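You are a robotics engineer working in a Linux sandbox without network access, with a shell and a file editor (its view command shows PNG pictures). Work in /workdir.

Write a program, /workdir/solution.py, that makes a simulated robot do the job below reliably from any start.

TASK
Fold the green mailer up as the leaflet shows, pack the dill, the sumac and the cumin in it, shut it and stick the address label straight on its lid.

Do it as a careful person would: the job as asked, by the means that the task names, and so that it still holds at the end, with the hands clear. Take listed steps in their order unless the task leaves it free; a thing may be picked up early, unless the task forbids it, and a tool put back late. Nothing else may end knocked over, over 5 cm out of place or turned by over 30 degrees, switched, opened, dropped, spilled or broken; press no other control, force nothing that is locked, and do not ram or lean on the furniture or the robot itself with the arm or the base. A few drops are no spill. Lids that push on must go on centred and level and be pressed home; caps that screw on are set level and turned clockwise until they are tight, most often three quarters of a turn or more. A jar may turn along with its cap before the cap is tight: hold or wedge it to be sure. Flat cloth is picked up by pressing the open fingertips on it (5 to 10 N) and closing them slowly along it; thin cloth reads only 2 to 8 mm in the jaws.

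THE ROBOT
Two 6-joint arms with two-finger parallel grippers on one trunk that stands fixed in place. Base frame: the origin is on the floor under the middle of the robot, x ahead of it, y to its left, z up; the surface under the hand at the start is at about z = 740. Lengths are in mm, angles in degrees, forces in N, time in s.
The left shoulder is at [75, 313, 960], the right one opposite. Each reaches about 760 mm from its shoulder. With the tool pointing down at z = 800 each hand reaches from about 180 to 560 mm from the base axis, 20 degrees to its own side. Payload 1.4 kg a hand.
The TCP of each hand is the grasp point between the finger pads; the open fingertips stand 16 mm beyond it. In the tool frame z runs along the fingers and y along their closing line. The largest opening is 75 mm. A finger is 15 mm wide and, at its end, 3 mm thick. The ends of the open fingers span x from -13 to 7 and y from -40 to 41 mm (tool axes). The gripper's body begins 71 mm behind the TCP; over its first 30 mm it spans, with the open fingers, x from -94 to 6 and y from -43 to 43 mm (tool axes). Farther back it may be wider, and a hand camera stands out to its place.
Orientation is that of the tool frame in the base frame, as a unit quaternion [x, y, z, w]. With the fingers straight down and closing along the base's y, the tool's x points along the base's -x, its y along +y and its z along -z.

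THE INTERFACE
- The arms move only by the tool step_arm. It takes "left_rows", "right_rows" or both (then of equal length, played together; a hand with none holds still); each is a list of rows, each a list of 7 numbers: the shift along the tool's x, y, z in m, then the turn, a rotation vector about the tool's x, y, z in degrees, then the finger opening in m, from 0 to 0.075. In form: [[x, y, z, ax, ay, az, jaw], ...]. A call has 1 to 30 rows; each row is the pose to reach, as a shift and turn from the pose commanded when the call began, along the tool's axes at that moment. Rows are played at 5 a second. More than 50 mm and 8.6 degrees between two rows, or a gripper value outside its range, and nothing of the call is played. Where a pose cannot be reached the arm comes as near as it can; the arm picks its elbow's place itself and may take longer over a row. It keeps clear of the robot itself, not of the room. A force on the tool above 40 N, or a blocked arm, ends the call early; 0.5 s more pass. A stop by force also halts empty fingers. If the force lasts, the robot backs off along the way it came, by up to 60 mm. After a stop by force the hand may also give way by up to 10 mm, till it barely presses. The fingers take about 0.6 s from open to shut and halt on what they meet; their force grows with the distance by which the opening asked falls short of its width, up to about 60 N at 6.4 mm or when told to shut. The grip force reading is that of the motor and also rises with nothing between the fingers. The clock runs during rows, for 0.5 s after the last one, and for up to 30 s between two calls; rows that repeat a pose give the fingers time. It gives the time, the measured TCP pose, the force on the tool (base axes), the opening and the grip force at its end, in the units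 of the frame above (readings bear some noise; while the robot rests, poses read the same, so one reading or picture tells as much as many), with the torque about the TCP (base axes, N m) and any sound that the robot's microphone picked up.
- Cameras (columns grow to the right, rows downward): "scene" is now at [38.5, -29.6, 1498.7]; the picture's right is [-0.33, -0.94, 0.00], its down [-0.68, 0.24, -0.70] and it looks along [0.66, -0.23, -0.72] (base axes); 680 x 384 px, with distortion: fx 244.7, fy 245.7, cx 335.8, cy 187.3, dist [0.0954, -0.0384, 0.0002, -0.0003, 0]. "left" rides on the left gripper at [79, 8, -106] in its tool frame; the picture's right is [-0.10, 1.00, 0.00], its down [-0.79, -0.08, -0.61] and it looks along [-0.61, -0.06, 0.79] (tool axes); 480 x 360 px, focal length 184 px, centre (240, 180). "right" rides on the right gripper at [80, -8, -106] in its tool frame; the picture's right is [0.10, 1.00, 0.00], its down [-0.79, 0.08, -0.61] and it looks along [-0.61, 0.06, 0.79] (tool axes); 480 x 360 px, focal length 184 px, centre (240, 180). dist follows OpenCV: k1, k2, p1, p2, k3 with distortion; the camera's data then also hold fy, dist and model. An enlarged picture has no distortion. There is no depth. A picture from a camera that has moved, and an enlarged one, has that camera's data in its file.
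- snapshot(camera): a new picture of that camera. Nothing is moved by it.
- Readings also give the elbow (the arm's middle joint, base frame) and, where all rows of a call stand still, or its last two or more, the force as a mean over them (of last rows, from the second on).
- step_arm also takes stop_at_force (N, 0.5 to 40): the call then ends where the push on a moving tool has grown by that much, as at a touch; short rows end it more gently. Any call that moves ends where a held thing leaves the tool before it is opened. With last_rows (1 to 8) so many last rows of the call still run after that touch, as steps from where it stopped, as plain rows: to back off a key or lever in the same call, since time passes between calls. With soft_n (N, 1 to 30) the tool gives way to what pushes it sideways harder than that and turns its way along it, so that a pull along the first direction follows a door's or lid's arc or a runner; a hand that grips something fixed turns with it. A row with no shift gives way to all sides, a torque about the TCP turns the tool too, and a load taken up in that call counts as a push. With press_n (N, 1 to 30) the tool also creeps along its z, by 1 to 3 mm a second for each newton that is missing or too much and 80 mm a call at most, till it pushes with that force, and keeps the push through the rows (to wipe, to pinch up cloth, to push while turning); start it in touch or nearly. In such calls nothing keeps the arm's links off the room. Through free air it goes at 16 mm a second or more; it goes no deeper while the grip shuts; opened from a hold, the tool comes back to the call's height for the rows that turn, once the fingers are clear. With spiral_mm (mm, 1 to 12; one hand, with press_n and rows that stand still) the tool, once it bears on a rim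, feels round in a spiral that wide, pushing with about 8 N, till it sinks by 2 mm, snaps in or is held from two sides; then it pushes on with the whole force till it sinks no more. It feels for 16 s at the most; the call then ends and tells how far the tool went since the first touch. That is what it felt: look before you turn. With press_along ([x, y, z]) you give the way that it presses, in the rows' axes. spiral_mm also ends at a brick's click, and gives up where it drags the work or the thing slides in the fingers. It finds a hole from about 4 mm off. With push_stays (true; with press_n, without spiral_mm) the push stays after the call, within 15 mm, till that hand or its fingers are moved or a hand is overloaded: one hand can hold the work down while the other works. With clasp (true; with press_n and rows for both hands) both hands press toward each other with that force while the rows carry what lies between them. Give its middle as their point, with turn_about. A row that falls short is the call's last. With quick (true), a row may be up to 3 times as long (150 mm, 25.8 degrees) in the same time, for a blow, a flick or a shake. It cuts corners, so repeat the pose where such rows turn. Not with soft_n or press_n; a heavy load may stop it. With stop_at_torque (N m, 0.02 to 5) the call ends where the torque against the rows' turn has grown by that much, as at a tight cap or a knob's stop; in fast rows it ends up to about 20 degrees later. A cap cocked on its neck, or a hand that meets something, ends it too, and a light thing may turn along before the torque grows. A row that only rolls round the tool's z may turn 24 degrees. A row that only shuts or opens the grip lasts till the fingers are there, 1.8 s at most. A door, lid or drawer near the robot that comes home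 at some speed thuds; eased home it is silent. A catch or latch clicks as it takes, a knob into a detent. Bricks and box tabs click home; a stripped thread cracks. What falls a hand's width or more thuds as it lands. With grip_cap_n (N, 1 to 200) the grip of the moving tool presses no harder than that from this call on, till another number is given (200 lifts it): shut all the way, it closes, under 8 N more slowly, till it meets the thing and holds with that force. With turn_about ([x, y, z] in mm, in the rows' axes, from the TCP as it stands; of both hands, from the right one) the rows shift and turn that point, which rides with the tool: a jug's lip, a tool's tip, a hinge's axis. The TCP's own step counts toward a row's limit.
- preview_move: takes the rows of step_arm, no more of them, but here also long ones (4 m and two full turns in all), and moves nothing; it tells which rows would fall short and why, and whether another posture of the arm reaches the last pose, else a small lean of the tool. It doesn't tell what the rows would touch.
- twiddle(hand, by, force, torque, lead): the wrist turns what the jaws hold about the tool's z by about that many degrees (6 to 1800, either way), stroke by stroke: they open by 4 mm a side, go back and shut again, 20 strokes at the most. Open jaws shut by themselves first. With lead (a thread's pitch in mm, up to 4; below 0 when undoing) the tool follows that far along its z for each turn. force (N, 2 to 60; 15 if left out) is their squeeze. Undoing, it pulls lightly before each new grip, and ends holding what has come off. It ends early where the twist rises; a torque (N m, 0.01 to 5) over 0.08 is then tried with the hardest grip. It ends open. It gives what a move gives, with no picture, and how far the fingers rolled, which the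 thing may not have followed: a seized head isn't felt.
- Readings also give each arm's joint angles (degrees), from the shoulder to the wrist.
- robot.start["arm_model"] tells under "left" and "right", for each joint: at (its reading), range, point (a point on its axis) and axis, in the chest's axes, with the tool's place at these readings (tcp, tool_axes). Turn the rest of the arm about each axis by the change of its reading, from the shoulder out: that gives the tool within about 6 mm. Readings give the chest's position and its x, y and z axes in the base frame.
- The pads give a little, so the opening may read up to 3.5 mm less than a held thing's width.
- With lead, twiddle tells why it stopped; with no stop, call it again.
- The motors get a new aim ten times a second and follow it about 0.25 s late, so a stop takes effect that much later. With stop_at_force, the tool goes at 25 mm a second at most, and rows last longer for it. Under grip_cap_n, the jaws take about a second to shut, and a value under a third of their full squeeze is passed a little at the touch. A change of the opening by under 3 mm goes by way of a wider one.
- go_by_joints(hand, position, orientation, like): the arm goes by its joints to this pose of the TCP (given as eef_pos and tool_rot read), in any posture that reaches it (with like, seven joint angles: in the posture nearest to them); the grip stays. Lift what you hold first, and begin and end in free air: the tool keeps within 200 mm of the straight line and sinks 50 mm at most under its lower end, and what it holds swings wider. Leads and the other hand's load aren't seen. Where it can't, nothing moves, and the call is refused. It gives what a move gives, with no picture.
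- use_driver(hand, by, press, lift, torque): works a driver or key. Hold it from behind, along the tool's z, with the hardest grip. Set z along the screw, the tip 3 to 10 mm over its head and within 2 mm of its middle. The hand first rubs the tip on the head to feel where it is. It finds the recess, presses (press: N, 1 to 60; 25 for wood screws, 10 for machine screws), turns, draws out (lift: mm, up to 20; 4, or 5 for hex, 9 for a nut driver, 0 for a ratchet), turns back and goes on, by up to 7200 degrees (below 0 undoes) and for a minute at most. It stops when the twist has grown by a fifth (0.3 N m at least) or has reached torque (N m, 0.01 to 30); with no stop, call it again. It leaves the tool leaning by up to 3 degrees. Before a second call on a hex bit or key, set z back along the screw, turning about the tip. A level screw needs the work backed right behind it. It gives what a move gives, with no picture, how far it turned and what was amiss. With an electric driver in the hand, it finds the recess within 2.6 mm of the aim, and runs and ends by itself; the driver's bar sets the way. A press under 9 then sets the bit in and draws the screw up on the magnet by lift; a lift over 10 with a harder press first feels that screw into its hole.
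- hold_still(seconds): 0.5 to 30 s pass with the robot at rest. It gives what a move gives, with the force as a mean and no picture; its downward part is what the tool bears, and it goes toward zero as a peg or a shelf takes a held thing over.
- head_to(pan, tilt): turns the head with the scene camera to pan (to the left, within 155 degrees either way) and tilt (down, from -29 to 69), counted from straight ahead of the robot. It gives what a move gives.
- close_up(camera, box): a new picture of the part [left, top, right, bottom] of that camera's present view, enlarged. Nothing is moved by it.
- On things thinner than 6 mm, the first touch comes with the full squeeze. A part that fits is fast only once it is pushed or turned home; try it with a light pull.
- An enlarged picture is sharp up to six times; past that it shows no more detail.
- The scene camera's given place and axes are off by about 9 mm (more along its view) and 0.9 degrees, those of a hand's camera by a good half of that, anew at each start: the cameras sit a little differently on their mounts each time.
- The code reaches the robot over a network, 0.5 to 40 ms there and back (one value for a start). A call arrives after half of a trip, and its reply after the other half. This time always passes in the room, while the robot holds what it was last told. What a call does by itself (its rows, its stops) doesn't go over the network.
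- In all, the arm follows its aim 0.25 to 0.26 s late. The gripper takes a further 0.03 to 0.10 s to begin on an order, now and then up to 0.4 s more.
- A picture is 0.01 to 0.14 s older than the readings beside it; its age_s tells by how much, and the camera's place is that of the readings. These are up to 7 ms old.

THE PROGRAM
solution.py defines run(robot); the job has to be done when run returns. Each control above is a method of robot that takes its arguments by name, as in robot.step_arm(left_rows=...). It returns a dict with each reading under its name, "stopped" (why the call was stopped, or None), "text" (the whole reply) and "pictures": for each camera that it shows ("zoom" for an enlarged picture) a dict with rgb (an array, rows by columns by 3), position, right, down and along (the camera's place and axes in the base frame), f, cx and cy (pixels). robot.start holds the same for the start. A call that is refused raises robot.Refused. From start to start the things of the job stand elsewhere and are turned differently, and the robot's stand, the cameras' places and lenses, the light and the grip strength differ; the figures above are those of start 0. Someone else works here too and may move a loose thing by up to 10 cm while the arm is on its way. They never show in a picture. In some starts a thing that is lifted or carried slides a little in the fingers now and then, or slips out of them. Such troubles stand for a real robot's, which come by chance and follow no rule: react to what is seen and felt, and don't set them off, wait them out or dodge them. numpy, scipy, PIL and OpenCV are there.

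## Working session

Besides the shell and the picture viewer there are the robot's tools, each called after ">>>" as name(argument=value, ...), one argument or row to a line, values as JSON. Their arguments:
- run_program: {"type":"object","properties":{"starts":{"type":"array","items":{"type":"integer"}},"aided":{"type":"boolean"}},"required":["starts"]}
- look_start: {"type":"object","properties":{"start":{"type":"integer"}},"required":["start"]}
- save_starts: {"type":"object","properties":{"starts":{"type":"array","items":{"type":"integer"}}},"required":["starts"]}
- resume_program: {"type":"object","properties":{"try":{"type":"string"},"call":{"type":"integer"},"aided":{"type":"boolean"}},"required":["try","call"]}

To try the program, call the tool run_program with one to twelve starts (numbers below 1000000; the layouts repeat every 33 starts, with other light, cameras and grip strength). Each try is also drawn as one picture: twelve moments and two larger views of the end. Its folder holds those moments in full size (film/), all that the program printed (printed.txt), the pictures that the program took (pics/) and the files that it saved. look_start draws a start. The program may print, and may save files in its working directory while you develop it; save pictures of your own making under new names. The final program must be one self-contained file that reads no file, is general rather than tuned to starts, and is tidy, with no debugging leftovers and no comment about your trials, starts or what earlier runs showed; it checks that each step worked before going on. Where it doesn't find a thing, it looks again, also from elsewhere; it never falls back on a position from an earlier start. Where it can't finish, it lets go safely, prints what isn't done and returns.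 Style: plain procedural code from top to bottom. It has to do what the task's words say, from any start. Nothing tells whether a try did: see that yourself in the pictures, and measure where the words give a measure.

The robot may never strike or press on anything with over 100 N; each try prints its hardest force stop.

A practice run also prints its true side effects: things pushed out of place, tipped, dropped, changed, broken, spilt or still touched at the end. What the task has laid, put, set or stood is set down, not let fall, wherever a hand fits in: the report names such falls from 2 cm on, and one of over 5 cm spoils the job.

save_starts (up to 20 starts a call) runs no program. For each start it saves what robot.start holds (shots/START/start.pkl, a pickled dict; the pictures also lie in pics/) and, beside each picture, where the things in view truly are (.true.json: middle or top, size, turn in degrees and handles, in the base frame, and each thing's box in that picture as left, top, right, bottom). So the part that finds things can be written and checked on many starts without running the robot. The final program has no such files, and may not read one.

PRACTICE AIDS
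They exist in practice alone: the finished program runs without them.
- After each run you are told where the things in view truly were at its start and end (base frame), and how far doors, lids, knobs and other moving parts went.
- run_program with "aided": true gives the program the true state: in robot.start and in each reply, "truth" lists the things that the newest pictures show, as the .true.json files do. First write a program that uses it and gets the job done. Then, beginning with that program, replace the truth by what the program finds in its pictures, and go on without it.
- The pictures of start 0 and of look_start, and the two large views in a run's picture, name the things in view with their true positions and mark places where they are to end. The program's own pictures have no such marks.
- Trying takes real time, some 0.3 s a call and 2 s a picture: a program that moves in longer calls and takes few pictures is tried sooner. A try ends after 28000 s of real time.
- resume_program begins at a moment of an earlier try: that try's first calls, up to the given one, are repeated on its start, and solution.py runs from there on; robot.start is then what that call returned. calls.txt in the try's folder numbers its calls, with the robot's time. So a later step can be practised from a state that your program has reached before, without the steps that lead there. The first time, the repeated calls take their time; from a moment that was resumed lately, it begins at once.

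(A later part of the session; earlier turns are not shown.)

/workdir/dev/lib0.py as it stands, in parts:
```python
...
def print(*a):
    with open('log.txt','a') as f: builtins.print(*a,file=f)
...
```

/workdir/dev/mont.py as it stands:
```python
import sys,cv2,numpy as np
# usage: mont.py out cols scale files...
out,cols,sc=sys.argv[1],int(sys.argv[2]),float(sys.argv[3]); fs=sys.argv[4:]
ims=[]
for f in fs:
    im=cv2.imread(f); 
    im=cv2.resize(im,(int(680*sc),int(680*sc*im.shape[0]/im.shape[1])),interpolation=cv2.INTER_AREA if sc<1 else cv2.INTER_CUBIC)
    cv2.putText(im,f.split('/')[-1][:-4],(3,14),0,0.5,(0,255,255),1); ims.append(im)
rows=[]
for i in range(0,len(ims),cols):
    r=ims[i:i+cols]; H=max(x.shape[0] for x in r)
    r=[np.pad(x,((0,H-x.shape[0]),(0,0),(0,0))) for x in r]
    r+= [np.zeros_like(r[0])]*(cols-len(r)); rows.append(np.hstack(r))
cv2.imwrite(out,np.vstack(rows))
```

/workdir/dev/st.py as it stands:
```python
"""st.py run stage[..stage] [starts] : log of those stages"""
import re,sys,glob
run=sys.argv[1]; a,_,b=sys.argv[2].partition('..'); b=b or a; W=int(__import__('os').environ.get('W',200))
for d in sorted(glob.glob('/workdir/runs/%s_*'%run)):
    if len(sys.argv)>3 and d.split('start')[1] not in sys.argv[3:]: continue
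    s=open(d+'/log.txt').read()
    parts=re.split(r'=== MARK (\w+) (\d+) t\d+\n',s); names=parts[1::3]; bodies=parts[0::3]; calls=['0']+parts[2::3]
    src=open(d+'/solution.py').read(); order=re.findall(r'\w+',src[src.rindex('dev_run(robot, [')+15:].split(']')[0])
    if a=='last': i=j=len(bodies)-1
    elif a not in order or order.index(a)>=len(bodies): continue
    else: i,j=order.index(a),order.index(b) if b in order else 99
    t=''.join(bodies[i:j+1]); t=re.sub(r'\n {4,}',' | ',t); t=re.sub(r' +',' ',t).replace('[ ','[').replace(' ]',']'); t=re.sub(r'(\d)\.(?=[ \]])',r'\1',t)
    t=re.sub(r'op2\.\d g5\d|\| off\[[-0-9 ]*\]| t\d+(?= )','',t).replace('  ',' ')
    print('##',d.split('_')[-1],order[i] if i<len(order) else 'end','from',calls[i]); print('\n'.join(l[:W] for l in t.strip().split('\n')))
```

View /tmp/a.png

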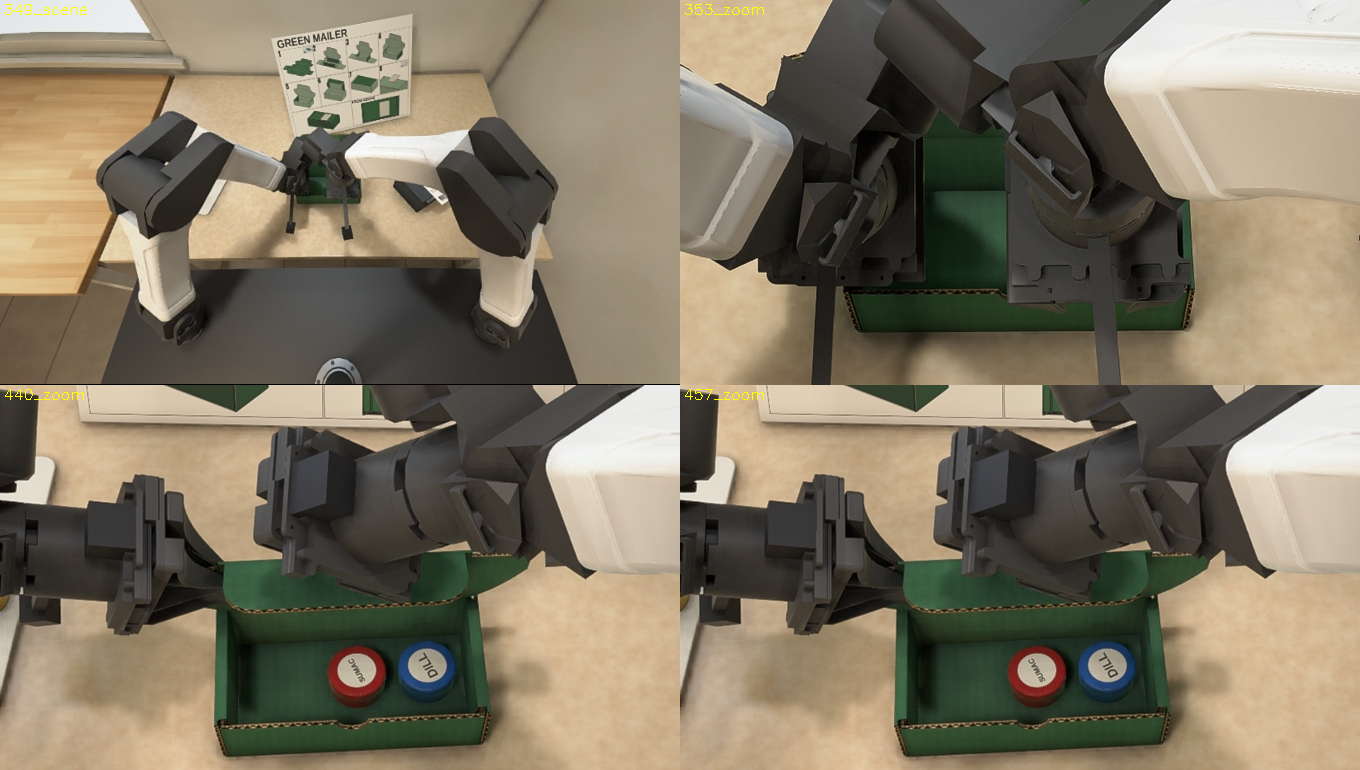

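```bash
cd /workdir && W=240 python3 dev/st.py 060 fold_tuck..shut 19 2>&1 | cut -c1-200 | head -70
```

```text
## start19 fold_tuck from 392
#403 lid held L[-64 36 85] e[0 -5 -1] F[0 0 6] op2.2 g60 R[-16 41 182] e[-1 0 0] F[-1 2 -1] | bw=89 lid=10 box[393 12 -89] off[0 -6 1] 
#405 bend 26 6.0 L[-65 42 86] e[-1 1 1] F[-3 -5 2] r[3 -1 0] op2.2 g60 R[-16 11 175] e[1 -5 -4] F[-1 8 0] | lid=12 tuck=14 box[399 11 -91]
#407 bend 32 4.5 L[-65 41 85] e[-1 0 0] F[-1 -8 1] r[3 -1 0] op2.2 g60 R[-16 8 172] e[1 4 1] F[0 7 4] | tuck=17
#409 bend 38 5.1 L[-65 41 85] e[-1 0 -1] F[0 -9 0] r[3 -1 0] op2.2 g60 R[-17 5 169] e[1 6 3] F[2 5 4] r[3 0 0] | bw=90 tuck=22
#411 bend 42 5.9 L[-65 41 84] e[-1 0 -1] F[-2 -7 2] r[3 -1 0] op2.2 g60 R[-18 3 165] e[0 8 4] F[2 7 6] r[3 0 0] | tuck=28
#413 bend 48 6.9 L[-65 41 84] e[-1 0 -1] F[-1 -7 2] r[3 -1 0] op2.2 g60 R[-17 2 162] e[0 8 5] F[3 3 7] r[3 0 0] | tuck=32
#415 bend 62 7.9 L[-65 41 84] e[-1 0 -1] F[-2 -6 3] r[3 -1 0] op2.2 g60 R[-17 -3 155] e[0 4 2] F[0 4 6] r[2 0 0] | tuck=52
#417 bend 84 8.1 L[-65 40 85] e[-1 -1 -1] F[-1 -1 6] r[3 -1 0] op2.2 g60 R[-17 -8 141] e[0 2 0] F[1 2 7] | tuck=84
#419 bend 108 7.8 L[-64 40 85] e[0 -1 0] F[1 -1 0] r[2 -1 0] R[-17 -4 129] e[0 5 1] F[-1 0 6] | tuck=111
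#421 bend 130 7.3 L[-64 40 85] e[0 -1 -1] F[0 1 5] op2.2 g60 R[-16 -3 113] e[0 -3 -2] F[2 -5 2] | lid=11 tuck=127
#429 let L[-178 -26 113] e[2 0 -2] F[-1 3 0] r[2 -3 0] op40.1 g0 R[156 -49 171] e[1 -5 -3] F[-1 2 -1] | lid=-3 tuck=71 box[405 12 -90]
#438 hold L[-25 -49 33] e[0 1 0] F[1 0 5] r[2 -2 1] op2.4 g60 | lid=-1 box[409 12 -90]
#445 behind L[-28 -49 32] e[1 2 -1] F[0 -1 6] r[3 -2 0] op2.4 g60 R[115 84 98] e[1 -1 -1] F[-1 6 -1] op41.2 g0 | rwg=-13 box[401 25 -90]
#446 bend 26 3.0 L[-28 -49 32] e[1 2 -1] F[0 -2 6] r[3 -2 0] R[115 45 106] e[3 -9 -2] F[0 6 -1] op41.6 g0 | rwg=28
#448 bend 40 1.5 L[-28 -49 32] e[1 2 -1] F[-1 -2 6] r[3 -2 0] op2.4 g60 R[111 37 107] e[3 -2 -1] F[1 6 -1] op41.6 g0 | rwg=39
#450 bend 54 1.3 L[-28 -50 32] e[1 2 -1] F[0 -1 7] r[3 -2 0] op2.4 g60 R[105 31 107] e[3 -3 0] F[2 5 -2] op40.9 g0 | rwg=53
#452 bend 72 1.4 L[-28 -49 32] e[1 2 -1] F[0 0 8] r[3 -2 0] op2.4 g60 R[95 30 105] e[2 -4 0] F[2 -1 2] op40.9 g0 | rwg=72
#454 wing L[-28 -49 32] e[1 2 -1] F[1 0 6] r[2 -2 0] op2.4 g60 R[85 30 98] e[1 -5 2] F[3 0 3] op40.9 g0 | rwg=89
#456 wing L[-28 -49 32] e[1 2 -1] F[0 0 7] r[2 -2 0] op2.4 g60 R[72 30 93] e[2 -4 0] F[2 -1 2] op31.0 g0 | lid=1 rwg=116
#458 wing L[-28 -50 32] e[1 2 -1] F[0 -1 7] r[2 -2 0] op2.4 g60 R[56 35 93] e[1 -3 1] F[2 -5 0] op19.4 g1 | lid=-2 rwg=149
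#467 let L[-111 -60 109] e[-4 -8 -4] F[1 3 0] op39.6 g0 R[184 -21 116] e[3 -5 1] F[1 3 -1] op39.6 g0 | rwg=85
#475 hold R[25 -48 32] e[0 2 -1] F[-4 4 4] op2.8 g60 | riw=99 box[404 24 -91]
#479 behind L[-115 87 99] e[-1 1 0] F[0 6 -1] op40.4 g0 R[25 -48 32] e[1 2 -1] F[-2 2 4] op2.8 g60
#480 bend 14 3.0 L[-116 53 101] e[-3 -2 0] F[1 6 -2] op40.0 g0 R[25 -48 32] e[1 2 -1] F[-1 2 6] | fw=90 lwg=15
#482 bend 26 2.7 L[-114 46 101] e[-2 0 0] F[-1 6 -2] op40.1 g0 R[25 -48 32] e[1 1 -1] F[-1 1 5] op2.8 g61 | lwg=26
#484 bend 40 2.6 L[-112 38 101] e[-3 -1 0] F[-1 2 -2] op40.6 g0 R[25 -48 32] e[1 1 -1] F[-1 1 4] op2.8 g60 | lwg=41
#486 bend 54 2.4 L[-105 33 101] e[-3 -2 0] F[-3 6 -2] op40.6 g0 R[25 -49 32] e[1 1 -1] F[-1 1 4] op2.8 g60 | lwg=55
#488 bend 72 2.5 L[-96 31 99] e[-1 -4 0] F[-2 -3 2] op40.4 g0 R[25 -48 32] e[1 1 -1] F[-1 2 5] op2.8 g60 | lwg=73
#490 wing L[-86 32 97] e[-1 -3 1] F[-1 0 3] op40.5 g0 R[25 -48 32] e[1 1 -1] F[0 1 4] op2.8 g60 | lwg=91
#492 wing L[-72 31 94] e[-2 -3 1] F[-3 0 2] op30.9 g0 R[25 -48 32] e[1 1 -1] F[-1 1 4] op2.8 g60 | lwg=118 lid=1
#494 wing L[-57 36 93] e[-1 -2 1] F[-3 1 1] op19.7 g1 R[25 -49 32] e[1 1 -1] F[-1 1 5] op2.8 g60 | lwg=149 lid=-1
#503 let L[-182 -20 112] e[-1 -1 -3] F[-1 3 -1] op40.4 g0 R[106 -52 112] e[2 -3 -1] F[-2 4 -1] op39.6 g0 | lwg=85
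#507 ready R[-15 43 144] e[0 -2 -3] F[0 -2 9] | lid=3
#510 lid R[-16 -44 74] e[-1 0 -3] F[2 0 4] | lwg=88 lid=78 rwg=88
#515 let R[105 -40 150] e[0 4 -1] F[-1 3 -1] | lid=45
#522 ready L[1 56 31] e[1 1 1] F[1 6 -2] op59.8 g0 R[5 -32 126] e[0 1 0] F[-2 3 -2] op43.9 g0
#524 steer [0 0 0] L[2 55 30] e[2 2 0] F[1 5 -3] op59.8 g0 R[5 -29 102] e[0 -1 0] F[-1 -2 3] op43.9 g0 | lid=53 tuck=78
#526 steer [0.1 0 0.1] L[2 55 30] e[2 2 0] F[-2 -2 -2] r[2 -2 0] op59.8 g0 R[4 -26 100] e[-1 0 1] F[1 -4 2] op44.1 g1 | tuck=82 off[0 2 0] 
#528 steer [0.2 -0.2 -0.2] L[2 55 31] e[2 2 1] F[1 4 -1] r[2 -2 0] op59.8 g0 R[5 -22 95] e[0 -1 0] F[2 -5 3] op44.1 g1 | tuck=92 off[0 2 0] 
#530 steer [0.3 -0.1 -0.2] L[1 54 30] e[1 1 0] F[0 2 -1] op59.8 g0 R[5 -17 92] e[0 0 1] F[1 -5 4] op44.2 g0 | lid=54 tuck=104 off[0 3 0] 
#532 steer [0.2 -0.1 -0.3] L[1 54 30] e[1 1 0] F[1 8 1] op59.8 g0 R[5 -10 92] e[0 2 2] F[3 -7 3] op44.2 g2 | tuck=118 off[0 3 0] 
#534 steer [-0.2 -0.1 -0.7] L[1 54 30] e[1 1 0] F[2 5 0] op59.8 g0 R[5 -12 89] e[0 0 1] F[1 -5 4] op44.2 g2 | lid=56 off[0 3 0] 
#536 steer [-0.2 -0.1 -0.9] L[1 53 30] e[1 0 0] F[-1 2 0] op59.8 g0 R[5 -16 80] e[0 -2 -1] F[2 -3 2] op44.0 g1 | lid=59 tuck=113 off[-1 2 1] 
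#538 steer [0.2 -0.1 -0.8] L[0 53 30] e[0 0 0] F[-1 -1 0] op59.8 g0 R[5 -17 73] e[0 -2 -1] F[1 -2 5] op44.1 g1 | lid=63 off[-1 2 1] 
#540 steer [0.6 -0.1 -0.6] L[-1 53 30] e[-1 0 0] F[1 6 2] op59.8 g0 R[5 -15 68] e[0 1 2] F[1 -4 6] op44.3 g2 | lid=66 tuck=116 off[-2 2 1] 
#542 down L[-2 58 29] e[-2 2 -1] F[-1 -4 0] op59.8 g0 R[6 -23 62] e[1 3 -1] F[0 -1 4] op43.5 g0 | lid=84 tuck=95 box[407 26 -91] off[-2 4 0] 
#546 home R[10 -28 56] e[5 -7 -5] F[1 -3 10] op35.5 g0 | lid=92 tuck=88 off[-2 4 0] 
#550 free R[183 -27 114] e[1 -3 -1] F[-1 1 -2] op39.8 g0
{'fw': 89.0, 'lfe': 89.4, 'low': 89.6, 'rfe': 89.4, 'lwt': 79.8, 'bw': 91.4, 'liw': 99.3, 'lbe': 89.4, 'row': 89.5, 'rwt': 80.6, 'riw': 98.5, 'rbe': 89.4, 'lwg': 88.8, 'lid': 91.5, 'tuck': 88.0, 'rwg'
{'fw': 89.0, 'lfe': 89.4, 'low': 89.6, 'rfe': 89.4, 'lwt': 79.8, 'bw': 91.4, 'liw': 99.3, 'lbe': 89.4, 'row': 89.5, 'rwt': 80.6, 'riw': 98.5, 'rbe': 89.4, 'lwg': 88.8, 'lid': 91.5, 'tuck': 88.0, 'rwg'
```

```bash
cd /workdir && cat src/p2_see.py src/p3_box.py src/p3_things.py src/p4_ready.py; cat dev/vis.py
```

```text
# ---------------------------------------------------------------- cameras

def project(cam, P):
    d = np.asarray(P, float) - cam["position"]
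    depth = np.maximum(d @ cam["along"], 1.0)
    a, b = d @ cam["right"] / depth, d @ cam["down"] / depth
    if "dist" in cam:
        k1, k2, p1, p2, k3 = cam["dist"]
        r = np.minimum(a * a + b * b, 2.5)
        g = 1 + k1 * r + k2 * r ** 2 + k3 * r ** 3
        a, b = a * g + 2 * p1 * a * b + p2 * (r + 2 * a * a), b * g + p1 * (r + 2 * b * b) + 2 * p2 * a * b
    return np.stack([cam["cx"] + cam["f"] * a, cam["cy"] + cam.get("fy", cam["f"]) * b], -1)


def sample(image, uv):
    uv = (uv - 0.5).astype(np.float32)
    return cv2.remap(image, uv[..., 0], uv[..., 1], cv2.INTER_LINEAR, borderMode=cv2.BORDER_CONSTANT)


def axes_of(cam):
    return np.column_stack([cam["right"], cam["down"], cam["along"]])


def placed(cam, position, axes):
    return dict(cam, position=position, right=axes[:, 0], down=axes[:, 1], along=axes[:, 2])


def shifted(cam, x):
    return placed(cam, cam["position"] + x[:3], turn(*x[3:]) @ axes_of(cam))


def scene_view():
    S["wide"] = S["robot"].snapshot(camera="scene")["pictures"]["scene"]
    return shifted(S["wide"], S["head"])


def scene_zoom(P, radius):
    """An enlarged picture from the head of what lies within radius of the point P."""
    cam = shifted(S["wide"], S["head"])
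    height, width = cam["rgb"].shape[:2]
    u, v = project(cam, P)
    down = min(height / 2, radius * cam["f"] / np.linalg.norm(P - cam["position"]))
    across = down * width / height
    u, v = np.clip(u, across, width - across), np.clip(v, down, height - down)
    reply = S["robot"].close_up(camera="scene", box=[int(u - across), int(v - down), int(u + across), int(v + down)])
    note_picture(reply)
    return shifted(reply["pictures"]["zoom"], S["head"])


def hand_view(hand):
    cam = S["robot"].snapshot(camera=hand)["pictures"][hand]
    return on_hand(hand, cam, joints(hand)), cam


def on_hand(hand, cam, q, cal=None):
    """The hand's camera where the calibration puts it."""
    cal = S["cal"][hand] if cal is None else cal
    p, R = true_chain(hand, q, cal)[:2]
    offset, axes = S["mount"][hand]
    return placed(cam, p + R @ (offset + cal[12:15]), R @ turn(*cal[15:18]) @ axes)


def from_above(cam, z, scale):
    """The picture laid flat at height z: rows run along x and columns along y, from (100, -700) on."""
    x, y = np.meshgrid(np.arange(100, 900, scale), np.arange(-700, 700, scale), indexing="ij")
    return sample(cam["rgb"], project(cam, np.stack([x, y, np.full_like(x, z)], -1).astype(float))).astype(np.float32)


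def greenness(rgb):
    return (rgb[..., 1] - rgb[..., 0]) / (rgb[..., 1] + rgb[..., 0] + 10)


def across_rim(cam, image, P, N, s):
    """Samples the image across a rim, at s pixels outward from its points P, whose outward normals are N.

    Gives the points' pixels, the rim's normals in the picture, the samples and which points are in view.
    """
    uv = project(cam, P)
    along = project(cam, P + np.cross(UP, N)) - uv
    normal = along[:, ::-1] * [1, -1] / (np.linalg.norm(along, axis=1)[:, None] + 1e-9)
    normal *= np.sign(((project(cam, P + N) - uv) * normal).sum(1))[:, None]
    seen = (uv > 6).all(1) & (uv < np.array(image.shape[1::-1]) - 6).all(1) & ((P - cam["position"]) @ cam["along"] > 30)
    return uv, normal, sample(image, uv[:, None] + s[None, :, None] * normal[:, None]), seen


def fit_rim(cam, image, rim, x, spread, reaches):
    """Fits x, so that the points of rim(x) lie where the image, scaled from 0 to 1, falls off outward.

    Gives x and the share of the rim that agrees.
    """
    x = guess = np.array(x, float)
    for reach in reaches:
        s = np.arange(-reach - 2, reach + 2.1, 0.5)
        uv, normal, profile, seen = across_rim(cam, image, *rim(x), s)
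        fall = cv2.blur(profile[:, :-6] - profile[:, 6:], (3, 1))
        best = (fall * (1 - 0.5 * np.abs(s[3:-3]) / (reach + 1))).argmax(1)
        ok = seen & (fall[np.arange(len(uv)), best] > 0.2)
        if ok.sum() < 10:
            return x, 0
        found = uv + s[3:-3][best, None] * normal

        def misfit(x):
            return ((project(cam, rim(x)[0]) - found) * normal).sum(1)[ok]

        x = least_squares(lambda x: np.r_[misfit(x), (x - guess) / spread / 2], x, loss="cauchy", f_scale=max(0.5, reach / 6)).x
    return x, (np.abs(misfit(x)) < 1.2).sum() / len(uv)


def rectangle(width, depth, count=12):
    """Points along the rim of a rectangle and their outward normals."""
    t, half = np.linspace(-0.92, 0.92, count)[:, None], np.array([width, depth, 0]) / 2
    sides = np.array([(1, 0, 0), (0, 1, 0), (-1, 0, 0), (0, -1, 0)], float)
    return np.vstack([(n + t * cross(UP, n)) * half for n in sides]), np.repeat(sides, count, 0)


def best_match(mask, polygon, yaws, border, scale=4):
    """Where a flat shape fits the mask best, as (x, y, yaw), and how well; a border around it should be empty."""
    half = int(np.linalg.norm(polygon, axis=1).max() + border) // scale + 2
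    mask, best = cv2.copyMakeBorder(mask.astype(np.float32), *[half] * 4, cv2.BORDER_CONSTANT), (None, -np.inf)
    for yaw in yaws:
        shape = np.zeros((2 * half + 1, 2 * half + 1), np.float32)
        corners = (polygon @ turn(0, 0, yaw).T)[:, 1::-1] / scale + half
        cv2.fillPoly(shape, [np.round(corners * 16).astype(np.int32)], 1, shift=4)
        weights = (2 * shape - cv2.dilate(shape, np.ones((2 * border // scale + 1,) * 2))) / shape.sum()
        _, share, _, (column, row) = cv2.minMaxLoc(cv2.matchTemplate(mask, weights, cv2.TM_CCORR))
        if share > best[1]:
            best = np.array([100.0 + scale * row, -700 + scale * column, yaw]), share
    return best


# ---------------------------------------------------------------- the flat blank

CARD = 2.8
HALF_OUTLINE = [
    [(0, -87.5), (5.5, -89), (9.5, -93), (11, -98.5), (89.5, -98.5), (89.5, -96.5), (106, -96), (131, -81),
     (131, -52.5), (127.5, -49)],
    [(131, -47.7), (145.7, -47.7), (145.7, -43.5), (202.5, -40.5), (202.5, -12)],
    [(202.5, 12), (202.5, 40.5), (145.7, 43.5), (145.7, 47.7), (131, 47.7)],
    [(127.5, 49), (131, 52.5), (131, 81.5), (106, 96.5), (96, 96.7)],
    [(94, 104.5), (100, 108), (112, 119), (125, 139), (125, 166), (82.5, 181), (82.5, 188)],
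    [(77, 189), (77, 213), (75.3, 221.5), (70.7, 228.3), (64, 232.8), (56, 234.5), (0, 234.5)]]


def blank_polygon():
    half = np.array([p for part in HALF_OUTLINE for p in part], float)
    both = np.vstack([half, half[::-1] * [-1, 1]])
    return np.c_[both, np.zeros(len(both))]


def blank_outline():
    """Points along the blank's rim and their outward normals."""
    points, normals = [], []
    for part in HALF_OUTLINE:
        for a, b in zip(np.array(part[:-1], float), np.array(part[1:], float)):
            count, d = int(np.linalg.norm(b - a) / 5), unit(b - a)
            for k in range(count):
                x, y = a + (b - a) * (k + 0.5) / count
                points += [(x, y, 0), (-x, y, 0)]
                normals += [(d[1], -d[0], 0), (-d[1], -d[0], 0)]
    return np.array(points), np.array(normals)


def find_rim(cam, place, reach):
    """Looks for the blank's rim within reach pixels of where it is expected.

    Gives the rim points (box frame) that were found, their pixels and the rim's normals in the picture.
    """
    P, N = blank_outline()
    P[:, 2] = np.where(((to_box(cam["position"], place) - P) * N).sum(1) > 0, 0, CARD)
    s = np.arange(-reach - 5, reach + 5.1, 0.5)
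    uv, normal, profile, seen = across_rim(cam, cam["rgb"].astype(np.float32), to_world(P, place), N @ frame(place)[1].T, s)
    red, green = profile[..., 0], greenness(profile)
    lit = profile[..., 1] > 45
    if lit.sum() < 200:
        return P[:0], uv[:0], normal[:0]
    table, card = np.percentile(green[lit], [15, 85])
    k = np.arange(10, len(s) - 10)
    fits = (np.maximum(green[:, k - 6], green[:, k - 10]) > table + 0.55 * (card - table))
    fits &= (green[:, k + 5] < table + 0.3 * (card - table)) & (red[:, k + 5] > 1.3 * red[:, k - 6])
    score = (red[:, k + 2] - red[:, k - 2]) * fits
    best, i = (score * (1 - 0.5 * np.abs(s[k]) / (reach + 1))).argmax(1), np.arange(len(P))
    near = k[best][:, None] + np.arange(-3, 4)
    weight = np.maximum(red[i[:, None], near + 1] - red[i[:, None], near - 1], 0) ** 2 + 1e-6
    found = uv + ((weight * s[near]).sum(1) / weight.sum(1))[:, None] * normal
    ok = seen & (score[i, best] > 8)
    return P[ok], found[ok], normal[ok]


def fit_camera(cam, place, reaches):
    """The camera's shift and turn that lay the blank's rim on the picture, and how many points agree."""
    x, agree = np.zeros(6), 0
    for reach in reaches:
        P, found, normal = find_rim(shifted(cam, x), place, reach)
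        if len(P) < 20:
            return x, 0

        def misfit(x):
            return ((project(shifted(cam, x), to_world(P, place)) - found) * normal).sum(1)

        prior = np.array([0.03, 0.03, 0.03, 0.1, 0.1, 0.1]) * reach / 25
        x = least_squares(lambda x: np.r_[misfit(x), x * prior], x, loss="cauchy", f_scale=max(0.4, reach / 6)).x
        agree = (np.abs(misfit(x)) < 1).sum()
    return x, agree


def fit_blank(cam, place, reaches):
    """The place of the flat blank near a guess, and how many rim points agree."""
    place, agree = np.array(place, float), 0
    for reach in reaches:
        P, found, normal = find_rim(cam, place, reach)
        if len(P) < 20:
            return place, 0

        def misfit(x):
            return ((project(cam, to_world(P, x)) - found) * normal).sum(1)

        place = least_squares(misfit, place, loss="cauchy", f_scale=max(0.4, reach / 6)).x
        agree = (np.abs(misfit(place)) < 1).sum()
    return place, agree


def search_blank(cam):
    """The rough place of the flat blank anywhere on the table, and the share of it that looks green."""
    top = from_above(cam, TABLE, 4)
    green = greenness(top)
    table = np.median(green[top[..., 1] > 60])
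    return best_match((green > table + 0.16) & (top[..., 1] > 30), blank_polygon(), range(-180, 180, 4), 16)


def find_table_edge(cam, near):
    """The table's front edge as x = a + b y, from the step in brightness on the robot's side of the place near."""
    x, y = np.meshgrid(np.arange(150, near[0] - 40, 1.0), np.arange(-280, 281, 10.0) + near[1])
    rgb = sample(cam["rgb"].astype(np.float32), project(cam, np.stack([x, y, np.full_like(x, TABLE)], -1)))
    bright = np.log(cv2.blur(rgb[..., 0], (3, 1)) + 10)
    rise = np.clip(bright[:, 6:] - bright[:, :-6], 0, 0.5) * (bright[:, 6:] > np.percentile(bright[:, -30:], 60) - 0.5)
    best = (-1, None)
    for slope in np.arange(-0.3, 0.301, 0.004):
        columns = np.arange(rise.shape[1]) + np.round(slope * (y[:, :1] - near[1])).astype(int)
        inside = (columns >= 0) & (columns < rise.shape[1])
        score = (np.take_along_axis(rise, np.clip(columns, 0, rise.shape[1] - 1), 1) * inside).mean(0)
        score = np.convolve(score, [0.2] * 5, "same")
        if score.max() > best[0]:
            best = score.max(), np.array([153 + score.argmax() - slope * near[1], slope])
    return best[1], best[0]


# ---------------------------------------------------------------- calibration of an arm

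def fingertips(hand, shots):
    """The pixels of the two open fingertips in the hand's camera."""
    image = np.percentile([cam["rgb"][..., 1] for cam, _, _ in shots], 75, axis=0).astype(np.float32)
    cam, tips = placed(shots[0][0], *S["mount"][hand]), []
    for y in (-38.5, 38.5):
        guess = project(cam, [5, y, TIP])
        along = unit(guess - project(cam, [0, y, 0]))
        across = np.array([-along[1], along[0]])
        s, t = np.meshgrid(np.arange(-30, 22, 0.25), np.arange(-24, 24, 0.25), indexing="ij")
        patch = sample(image, guess + s[..., None] * along + t[..., None] * across)
        dark = patch < (np.percentile(patch[:40], 15) + np.percentile(patch[-60:], 30)) / 2
        labels = cv2.connectedComponents(dark.astype(np.uint8))[1]
        finger = labels == np.bincount(labels[:8][dark[:8]], minlength=2).argmax()
        end = np.nonzero(finger.sum(1) >= 8)[0].max()
        tips.append(guess + s[end, 0] * along + t[0][finger[end - 4]].mean() * across)
    return np.array(tips)


def fit_arm(hand, shots, tips=None):
    """Fits the arm's calibration to where the blank shows its camera to have been. Gives each shot's misfit."""
    spread = np.r_[[3] * 6, 12, 12, 4, [1] * 3, [4] * 3, [0.5] * 3, [0.4] * 3]
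    usual = np.r_[np.zeros(18), 0.4, 0, 0]
    offset, axes = S["mount"][hand]

    def misfits(cal):
        out = []
        for cam, q, seen in shots:
            guess = on_hand(hand, cam, q, cal)
            spin = turn_of(axes_of(seen) @ axes_of(guess).T)
            slip = seen["position"] + 150 * seen["along"] - guess["position"] - 150 * guess["along"]
            out.append(np.r_[slip, 4 * spin])
        return np.array(out)

    def residuals(cal):
        out = np.r_[(misfits(cal) * weights[:, None]).ravel(), 0.7 * (cal - usual) / spread]
        if tips is None:
            return out
        cam = placed(shots[0][0], offset + cal[12:15], turn(*cal[15:18]) @ axes)
        return np.r_[out, 3 * (project(cam, [[5.8, -38.5, 15.3], [5.8, 38.5, 15.3]]) - tips).ravel()]

    cal, weights = S["cal"][hand], np.ones(len(shots))
    for _ in range(2 if tips is None else 5):
        r = residuals(cal)
        J = np.array([(residuals(cal + 0.01 * e) - r) / 0.01 for e in np.eye(len(cal))]).T
        cal = cal - np.linalg.lstsq(J, r, rcond=None)[0]
        weights = 1 / np.sqrt(1 + (misfits(cal) ** 2).sum(1) / 9)
    S["cal"][hand] = cal
    return np.linalg.norm(misfits(cal), axis=1)


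# ---------------------------------------------------------------- the mailer's panels

# For each panel: the panel that it hangs on, a point of the crease in the flat blank, and the crease's direction.
CREASES = {"front": ("base", (0, -46.5), (-1, 0, 0)), "back": ("base", (0, 46.5), (1, 0, 0)),
           "lid": ("back", (0, 99), (1, 0, 0)), "tuck": ("lid", (0, 188), (1, 0, 0))}
for _hand, _side in ((LEFT, -1), (RIGHT, 1)):
    for _name, _parent, _x in (("front ear", "front", 89.5), ("back ear", "back", 89.5), ("outer", "base", 93),
                               ("top", _hand + " outer", 145.7), ("inner", _hand + " top", 152.8), ("wing", "lid", 81.7)):
        CREASES[_hand + " " + _name] = (_parent, (_side * _x, 0), (0, -_side, 0))


def panel(fold, name):
    """Shift and turn that take a panel from the flat blank to where these crease angles put it."""
    if name == "base":
        return np.zeros(3), np.eye(3)
    parent, (x, y), axis = CREASES[name]
    p, R = panel(fold, parent)
    Q, o = turn(*np.multiply(axis, fold.get(name, 0))), np.array([x, y, CARD / 2])
    return p + R @ (o - Q @ o), R @ Q


def on(fold, name, P):
    p, R = panel(fold, name)
    return p + np.asarray(P, float) @ R.T


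# ---------------------------------------------------------------- finding the label

FEEDER = 75.0  # the label's height over the table
LABEL = np.array([(25, 35, 0), (-25, 35, 0), (-25, -35, 0), (25, -35, 0)], float)


def paper(cam, P, size):
    """How much like white paper each pixel is near the point P, with print up to size across wiped out."""
    pixels = size * cam["f"] / np.linalg.norm(P - cam["position"])
    light = cv2.GaussianBlur(cam["rgb"].astype(np.float32).min(2), (0, 0), 0.6)
    light = cv2.morphologyEx(light, cv2.MORPH_CLOSE, np.ones((int(pixels) | 1,) * 2))
    white = np.percentile(sample(light, project(cam, P + rectangle(24, 24)[0])[None]), 70)
    return np.clip(light / (white + 1), 0, 1)


def label_rim(x):
    """The label's rim on the feeder, for x = (x, y, yaw, height)."""
    P, N = rectangle(50, 70)
    return to_world(P + x[3] * UP, x), N @ frame(x)[1].T


def search_label(cam):
    """The rough place of the white label on the front of its dark feeder, and how well that fits."""
    light = from_above(cam, TABLE + FEEDER, 2).min(2)
    light = np.clip(cv2.morphologyEx(light, cv2.MORPH_CLOSE, np.ones((3, 3))) / np.percentile(light[50:250], 80), 0, 1)
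    return best_match(light - 0.25, LABEL, range(-140, -39, 5), 12, 2)


def see_label():
    """The label's place on its feeder as (x, y, yaw, height), seen from the head."""
    place, share = search_label(scene_view())
    zoom = scene_zoom(to_world([0, 0, FEEDER], place), 70)
    x, agree = fit_rim(zoom, paper(zoom, to_world([0, 0, FEEDER], place), 3), label_rim, [*place, FEEDER], [20, 20, 20, 0.01], (16, 8, 3))
    if agree < 0.5:
        raise Trouble("the label was not found")
    return x


# ---------------------------------------------------------------- getting ready

SIDE = {LEFT: -1, RIGHT: 1}
SQUARE = turn(0, 0, -90)
SURVEY = [(0, 10, 0, 60, 30, 120), (-45, 20, -10, 40, -10, 90), (-90, 0, -15, 0, 0, 70), (-130, 15, -10, -50, 0, 80),
          (-90, 45, 0, 30, 10, 90), (-90, 55, -10, -40, 60, 90), (-45, 0, -30, 0, 40, 80), (0, 0, -35, 40, 20, 80),
          (0, 35, 0, 120, 40, 80), (20, 20, -20, 100, 120, 70), (50, 15, 0, 60, 80, 80), (0, 0, 15, 40, -40, 70)]


def own_axes(hand, camera, lean_out=0, lean_y=0):
    """Tool axes in the box frame, given as for the right hand and mirrored for the left."""
    return grip_axes(camera if hand == RIGHT else 180 - camera, SIDE[hand] * lean_out, lean_y)


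def parked(hand, jaw=75):
    return np.array([290, -SIDE[hand] * 400, 930.0]), SQUARE @ own_axes(hand, -40), jaw, np.zeros(3)


def settle(hand):
    """Sends the arm by its joints to its aim, so that the commanded pose is known exactly."""
    p, R = command(hand, S["aim"][hand])
    S["reply"] = S["robot"].go_by_joints(hand=hand, position=p.tolist(),
                                         orientation=Rotation.from_matrix(R).as_quat().tolist())
    S["sent"][hand] = p, R


def wake_up():
    start = S["robot"].start
    S.update(reply=start, head=np.zeros(6), box=np.array([400, 0, -90.0]),
             model={}, cal={}, mount={}, sent={}, aim={}, q={}, lead={}, bias={}, fold={})
    for hand in HANDS:
        S["model"][hand] = arm_model(start, hand)
        S["cal"][hand] = np.r_[np.zeros(18), 0.4, 0, 0]
        (p, R), cam = reading(hand), start["pictures"][hand]
        S["mount"][hand] = R.T @ (cam["position"] - p), R.T @ axes_of(cam)
        take_over(hand, 75)
    S["reply"] = S["robot"].head_to(pan=0, tilt=62)
    move(step=45, left=[parked(LEFT)], right=[parked(RIGHT)])
    for hand in HANDS:
        settle(hand)


def find_flat_blank():
    cam = scene_view()
    place, share = search_blank(cam)
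    if share < 0.4:
        raise Trouble("the flat mailer was not found")
    S["box"] = fit_blank(cam, place, (8, 4, 3))[0]
    zoom = scene_zoom(to_world([0, 60, 0]), 200)
    S["box"] = fit_blank(zoom, S["box"], (20, 10, 5, 3))[0]
    return zoom


def survey():
    """Finds the blank, and sets the head's camera right by the blank's known size."""
    zoom = find_flat_blank()
    S["head"] = S["head"] + fit_camera(zoom, S["box"], (6, 4, 3))[0]
    S["edge"] = find_table_edge(shifted(S["wide"], S["head"]), S["box"])[0]
    note_frame()


def calibration_shot(hand, shots):
    cam, raw = hand_view(hand)
    x, agree = fit_camera(cam, S["box"], (40, 25, 12, 6, 3, 3) if len(shots) < 4 else (18, 10, 5, 3))
    if agree > 60:
        shots.append((raw, joints(hand), shifted(cam, x)))
        fit_arm(hand, shots)


def finish_calibration(hand, shots):
    misfit = fit_arm(hand, shots, fingertips(hand, shots))
    log(hand, len(misfit), misfit.mean(), misfit.max(), S["cal"][hand][12:15])


def calibrate_arms():
    """Each hand looks at the blank from many sides, which shows where its readings are off."""
    middle = np.array([np.clip(S["box"][0], 385, 430), np.clip(S["box"][1], -60, 60), -90])
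    for hand in HANDS:
        shots = []
        for camera, lean_out, lean_y, x, y, z in SURVEY:
            aim = pose([SIDE[hand] * x, y, z], own_axes(hand, camera, lean_out, lean_y), 75, place=middle)
            if solve(hand, aim[0], aim[1], S["q"][hand])[1] < 1:
                move(step=45, **{hand: [aim, aim]})
                calibration_shot(hand, shots)
        finish_calibration(hand, shots)
        move(step=45, **{hand: [parked(hand)]})
exec(open('/workdir/dev/chk.py').read())
import json
from PIL import Image
def load(f):
    c={k:(np.array(v) if isinstance(v,list) else v) for k,v in json.load(open(f[:-4]+'.json')).items()}; c['rgb']=np.array(Image.open(f).convert('RGB')); return c
def state(run,mark):
    st,tr=pickle.loads(zlib.decompress(base64.b64decode(pickle.load(open('/workdir/runs/%s/mark_%s.pkl'%(run,mark),'rb'))[1]))); S.update(st); DEV['truth']=tr
```

```bash
cd /workdir && python3 - <<'E'
import glob,os,re
best={}
for d in sorted(glob.glob('runs/0*_start*')):
    s=int(d.split('start')[1])
    if os.path.exists(d+'/mark_survey.pkl'):
        best[s]=d
print(best)
print(os.listdir(best[27]+'/pics')[:0], sorted(os.listdir(best[27]+'/pics'))[:16])
E
```

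```text
{18: 'runs/060_start18', 19: 'runs/060_start19', 27: 'runs/060_start27', 9: 'runs/058_start9', 0: 'runs/059_start0', 12: 'runs/060_start12', 13: 'runs/060_start13', 24: 'runs/060_start24', 29: 'runs/060_start29', 3: 'runs/060_start3', 30: 'runs/058_start30', 7: 'runs/060_start7'}
[] ['000_left.json', '000_left.png', '000_right.json', '000_right.png', '000_scene.json', '000_scene.png', '005_scene.json', '005_scene.png', '006_zoom.json', '006_zoom.png', '008_left.json', '008_left.png', '011_left.json', '011_left.png', '013_left.json', '013_left.png']
```

```bash
cd /workdir && python3 dev/mont.py /tmp/a.png 3 0.75 runs/060_start{18,19,27,12,13,24,29,3,7}/pics/005_scene.png runs/058_start{9,30}/pics/005_scene.png runs/059_start0/pics/005_scene.png
```

```text
[ WARN:0@0.032] global loadsave.cpp:275 findDecoder imread_('runs/060_start12/pics/005_scene.png'): can't open/read file: check file path/integrity
Traceback (most recent call last):
  File "/workdir/dev/mont.py", line 7, in <module>
    im=cv2.resize(im,(int(680*sc),int(680*sc*im.shape[0]/im.shape[1])),interpolation=cv2.INTER_AREA if sc<1 else cv2.INTER_CUBIC)
                                             ^^^^^^^^
AttributeError: 'NoneType' object has no attribute 'shape'
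```

View /tmp/a.png

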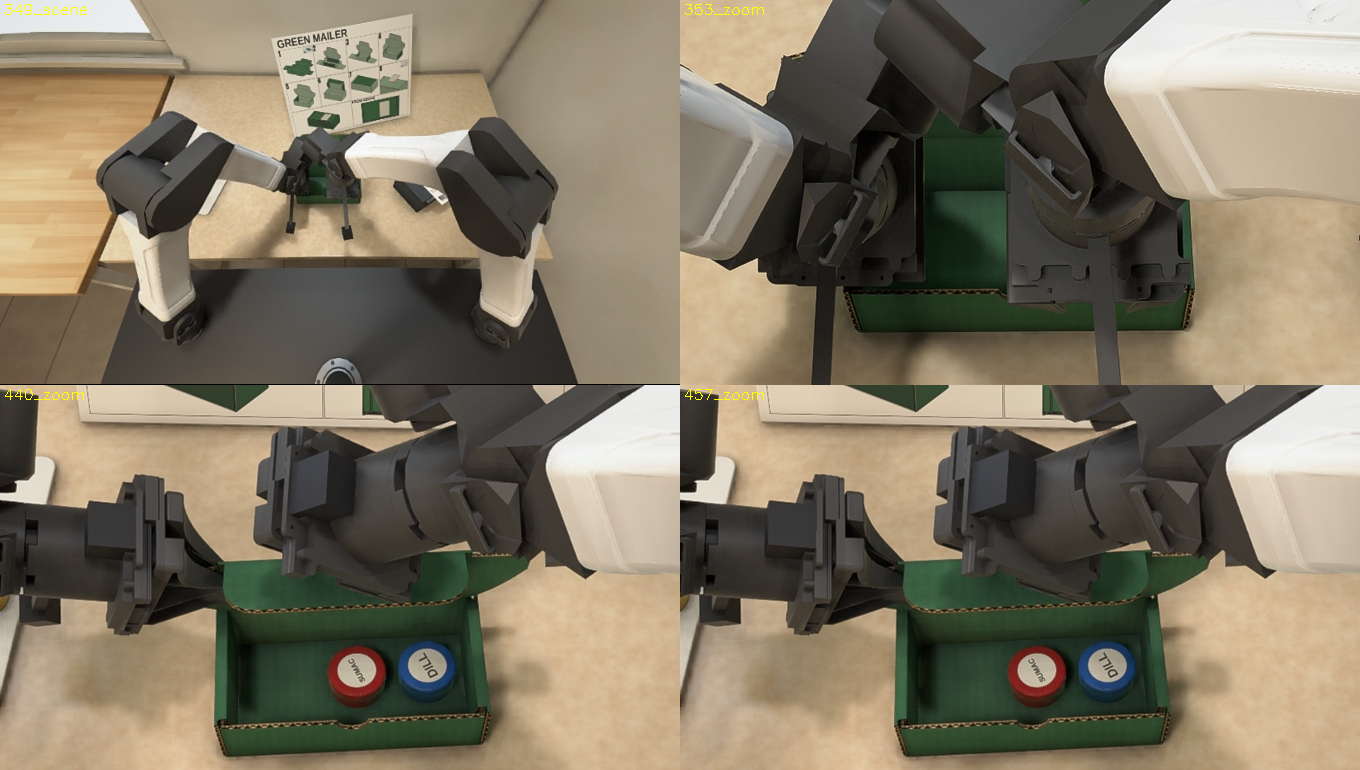

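```bash
cd /workdir && F=""; for d in runs/060_start{18,19,27,12,13,24,29,3,7} runs/058_start{9,30} runs/059_start0; do F="$F $(ls $d/pics/*_scene.png | sed -n 2p)"; done; python3 dev/mont.py /tmp/b.png 3 0.75 $F
```

```text
(no output)
```

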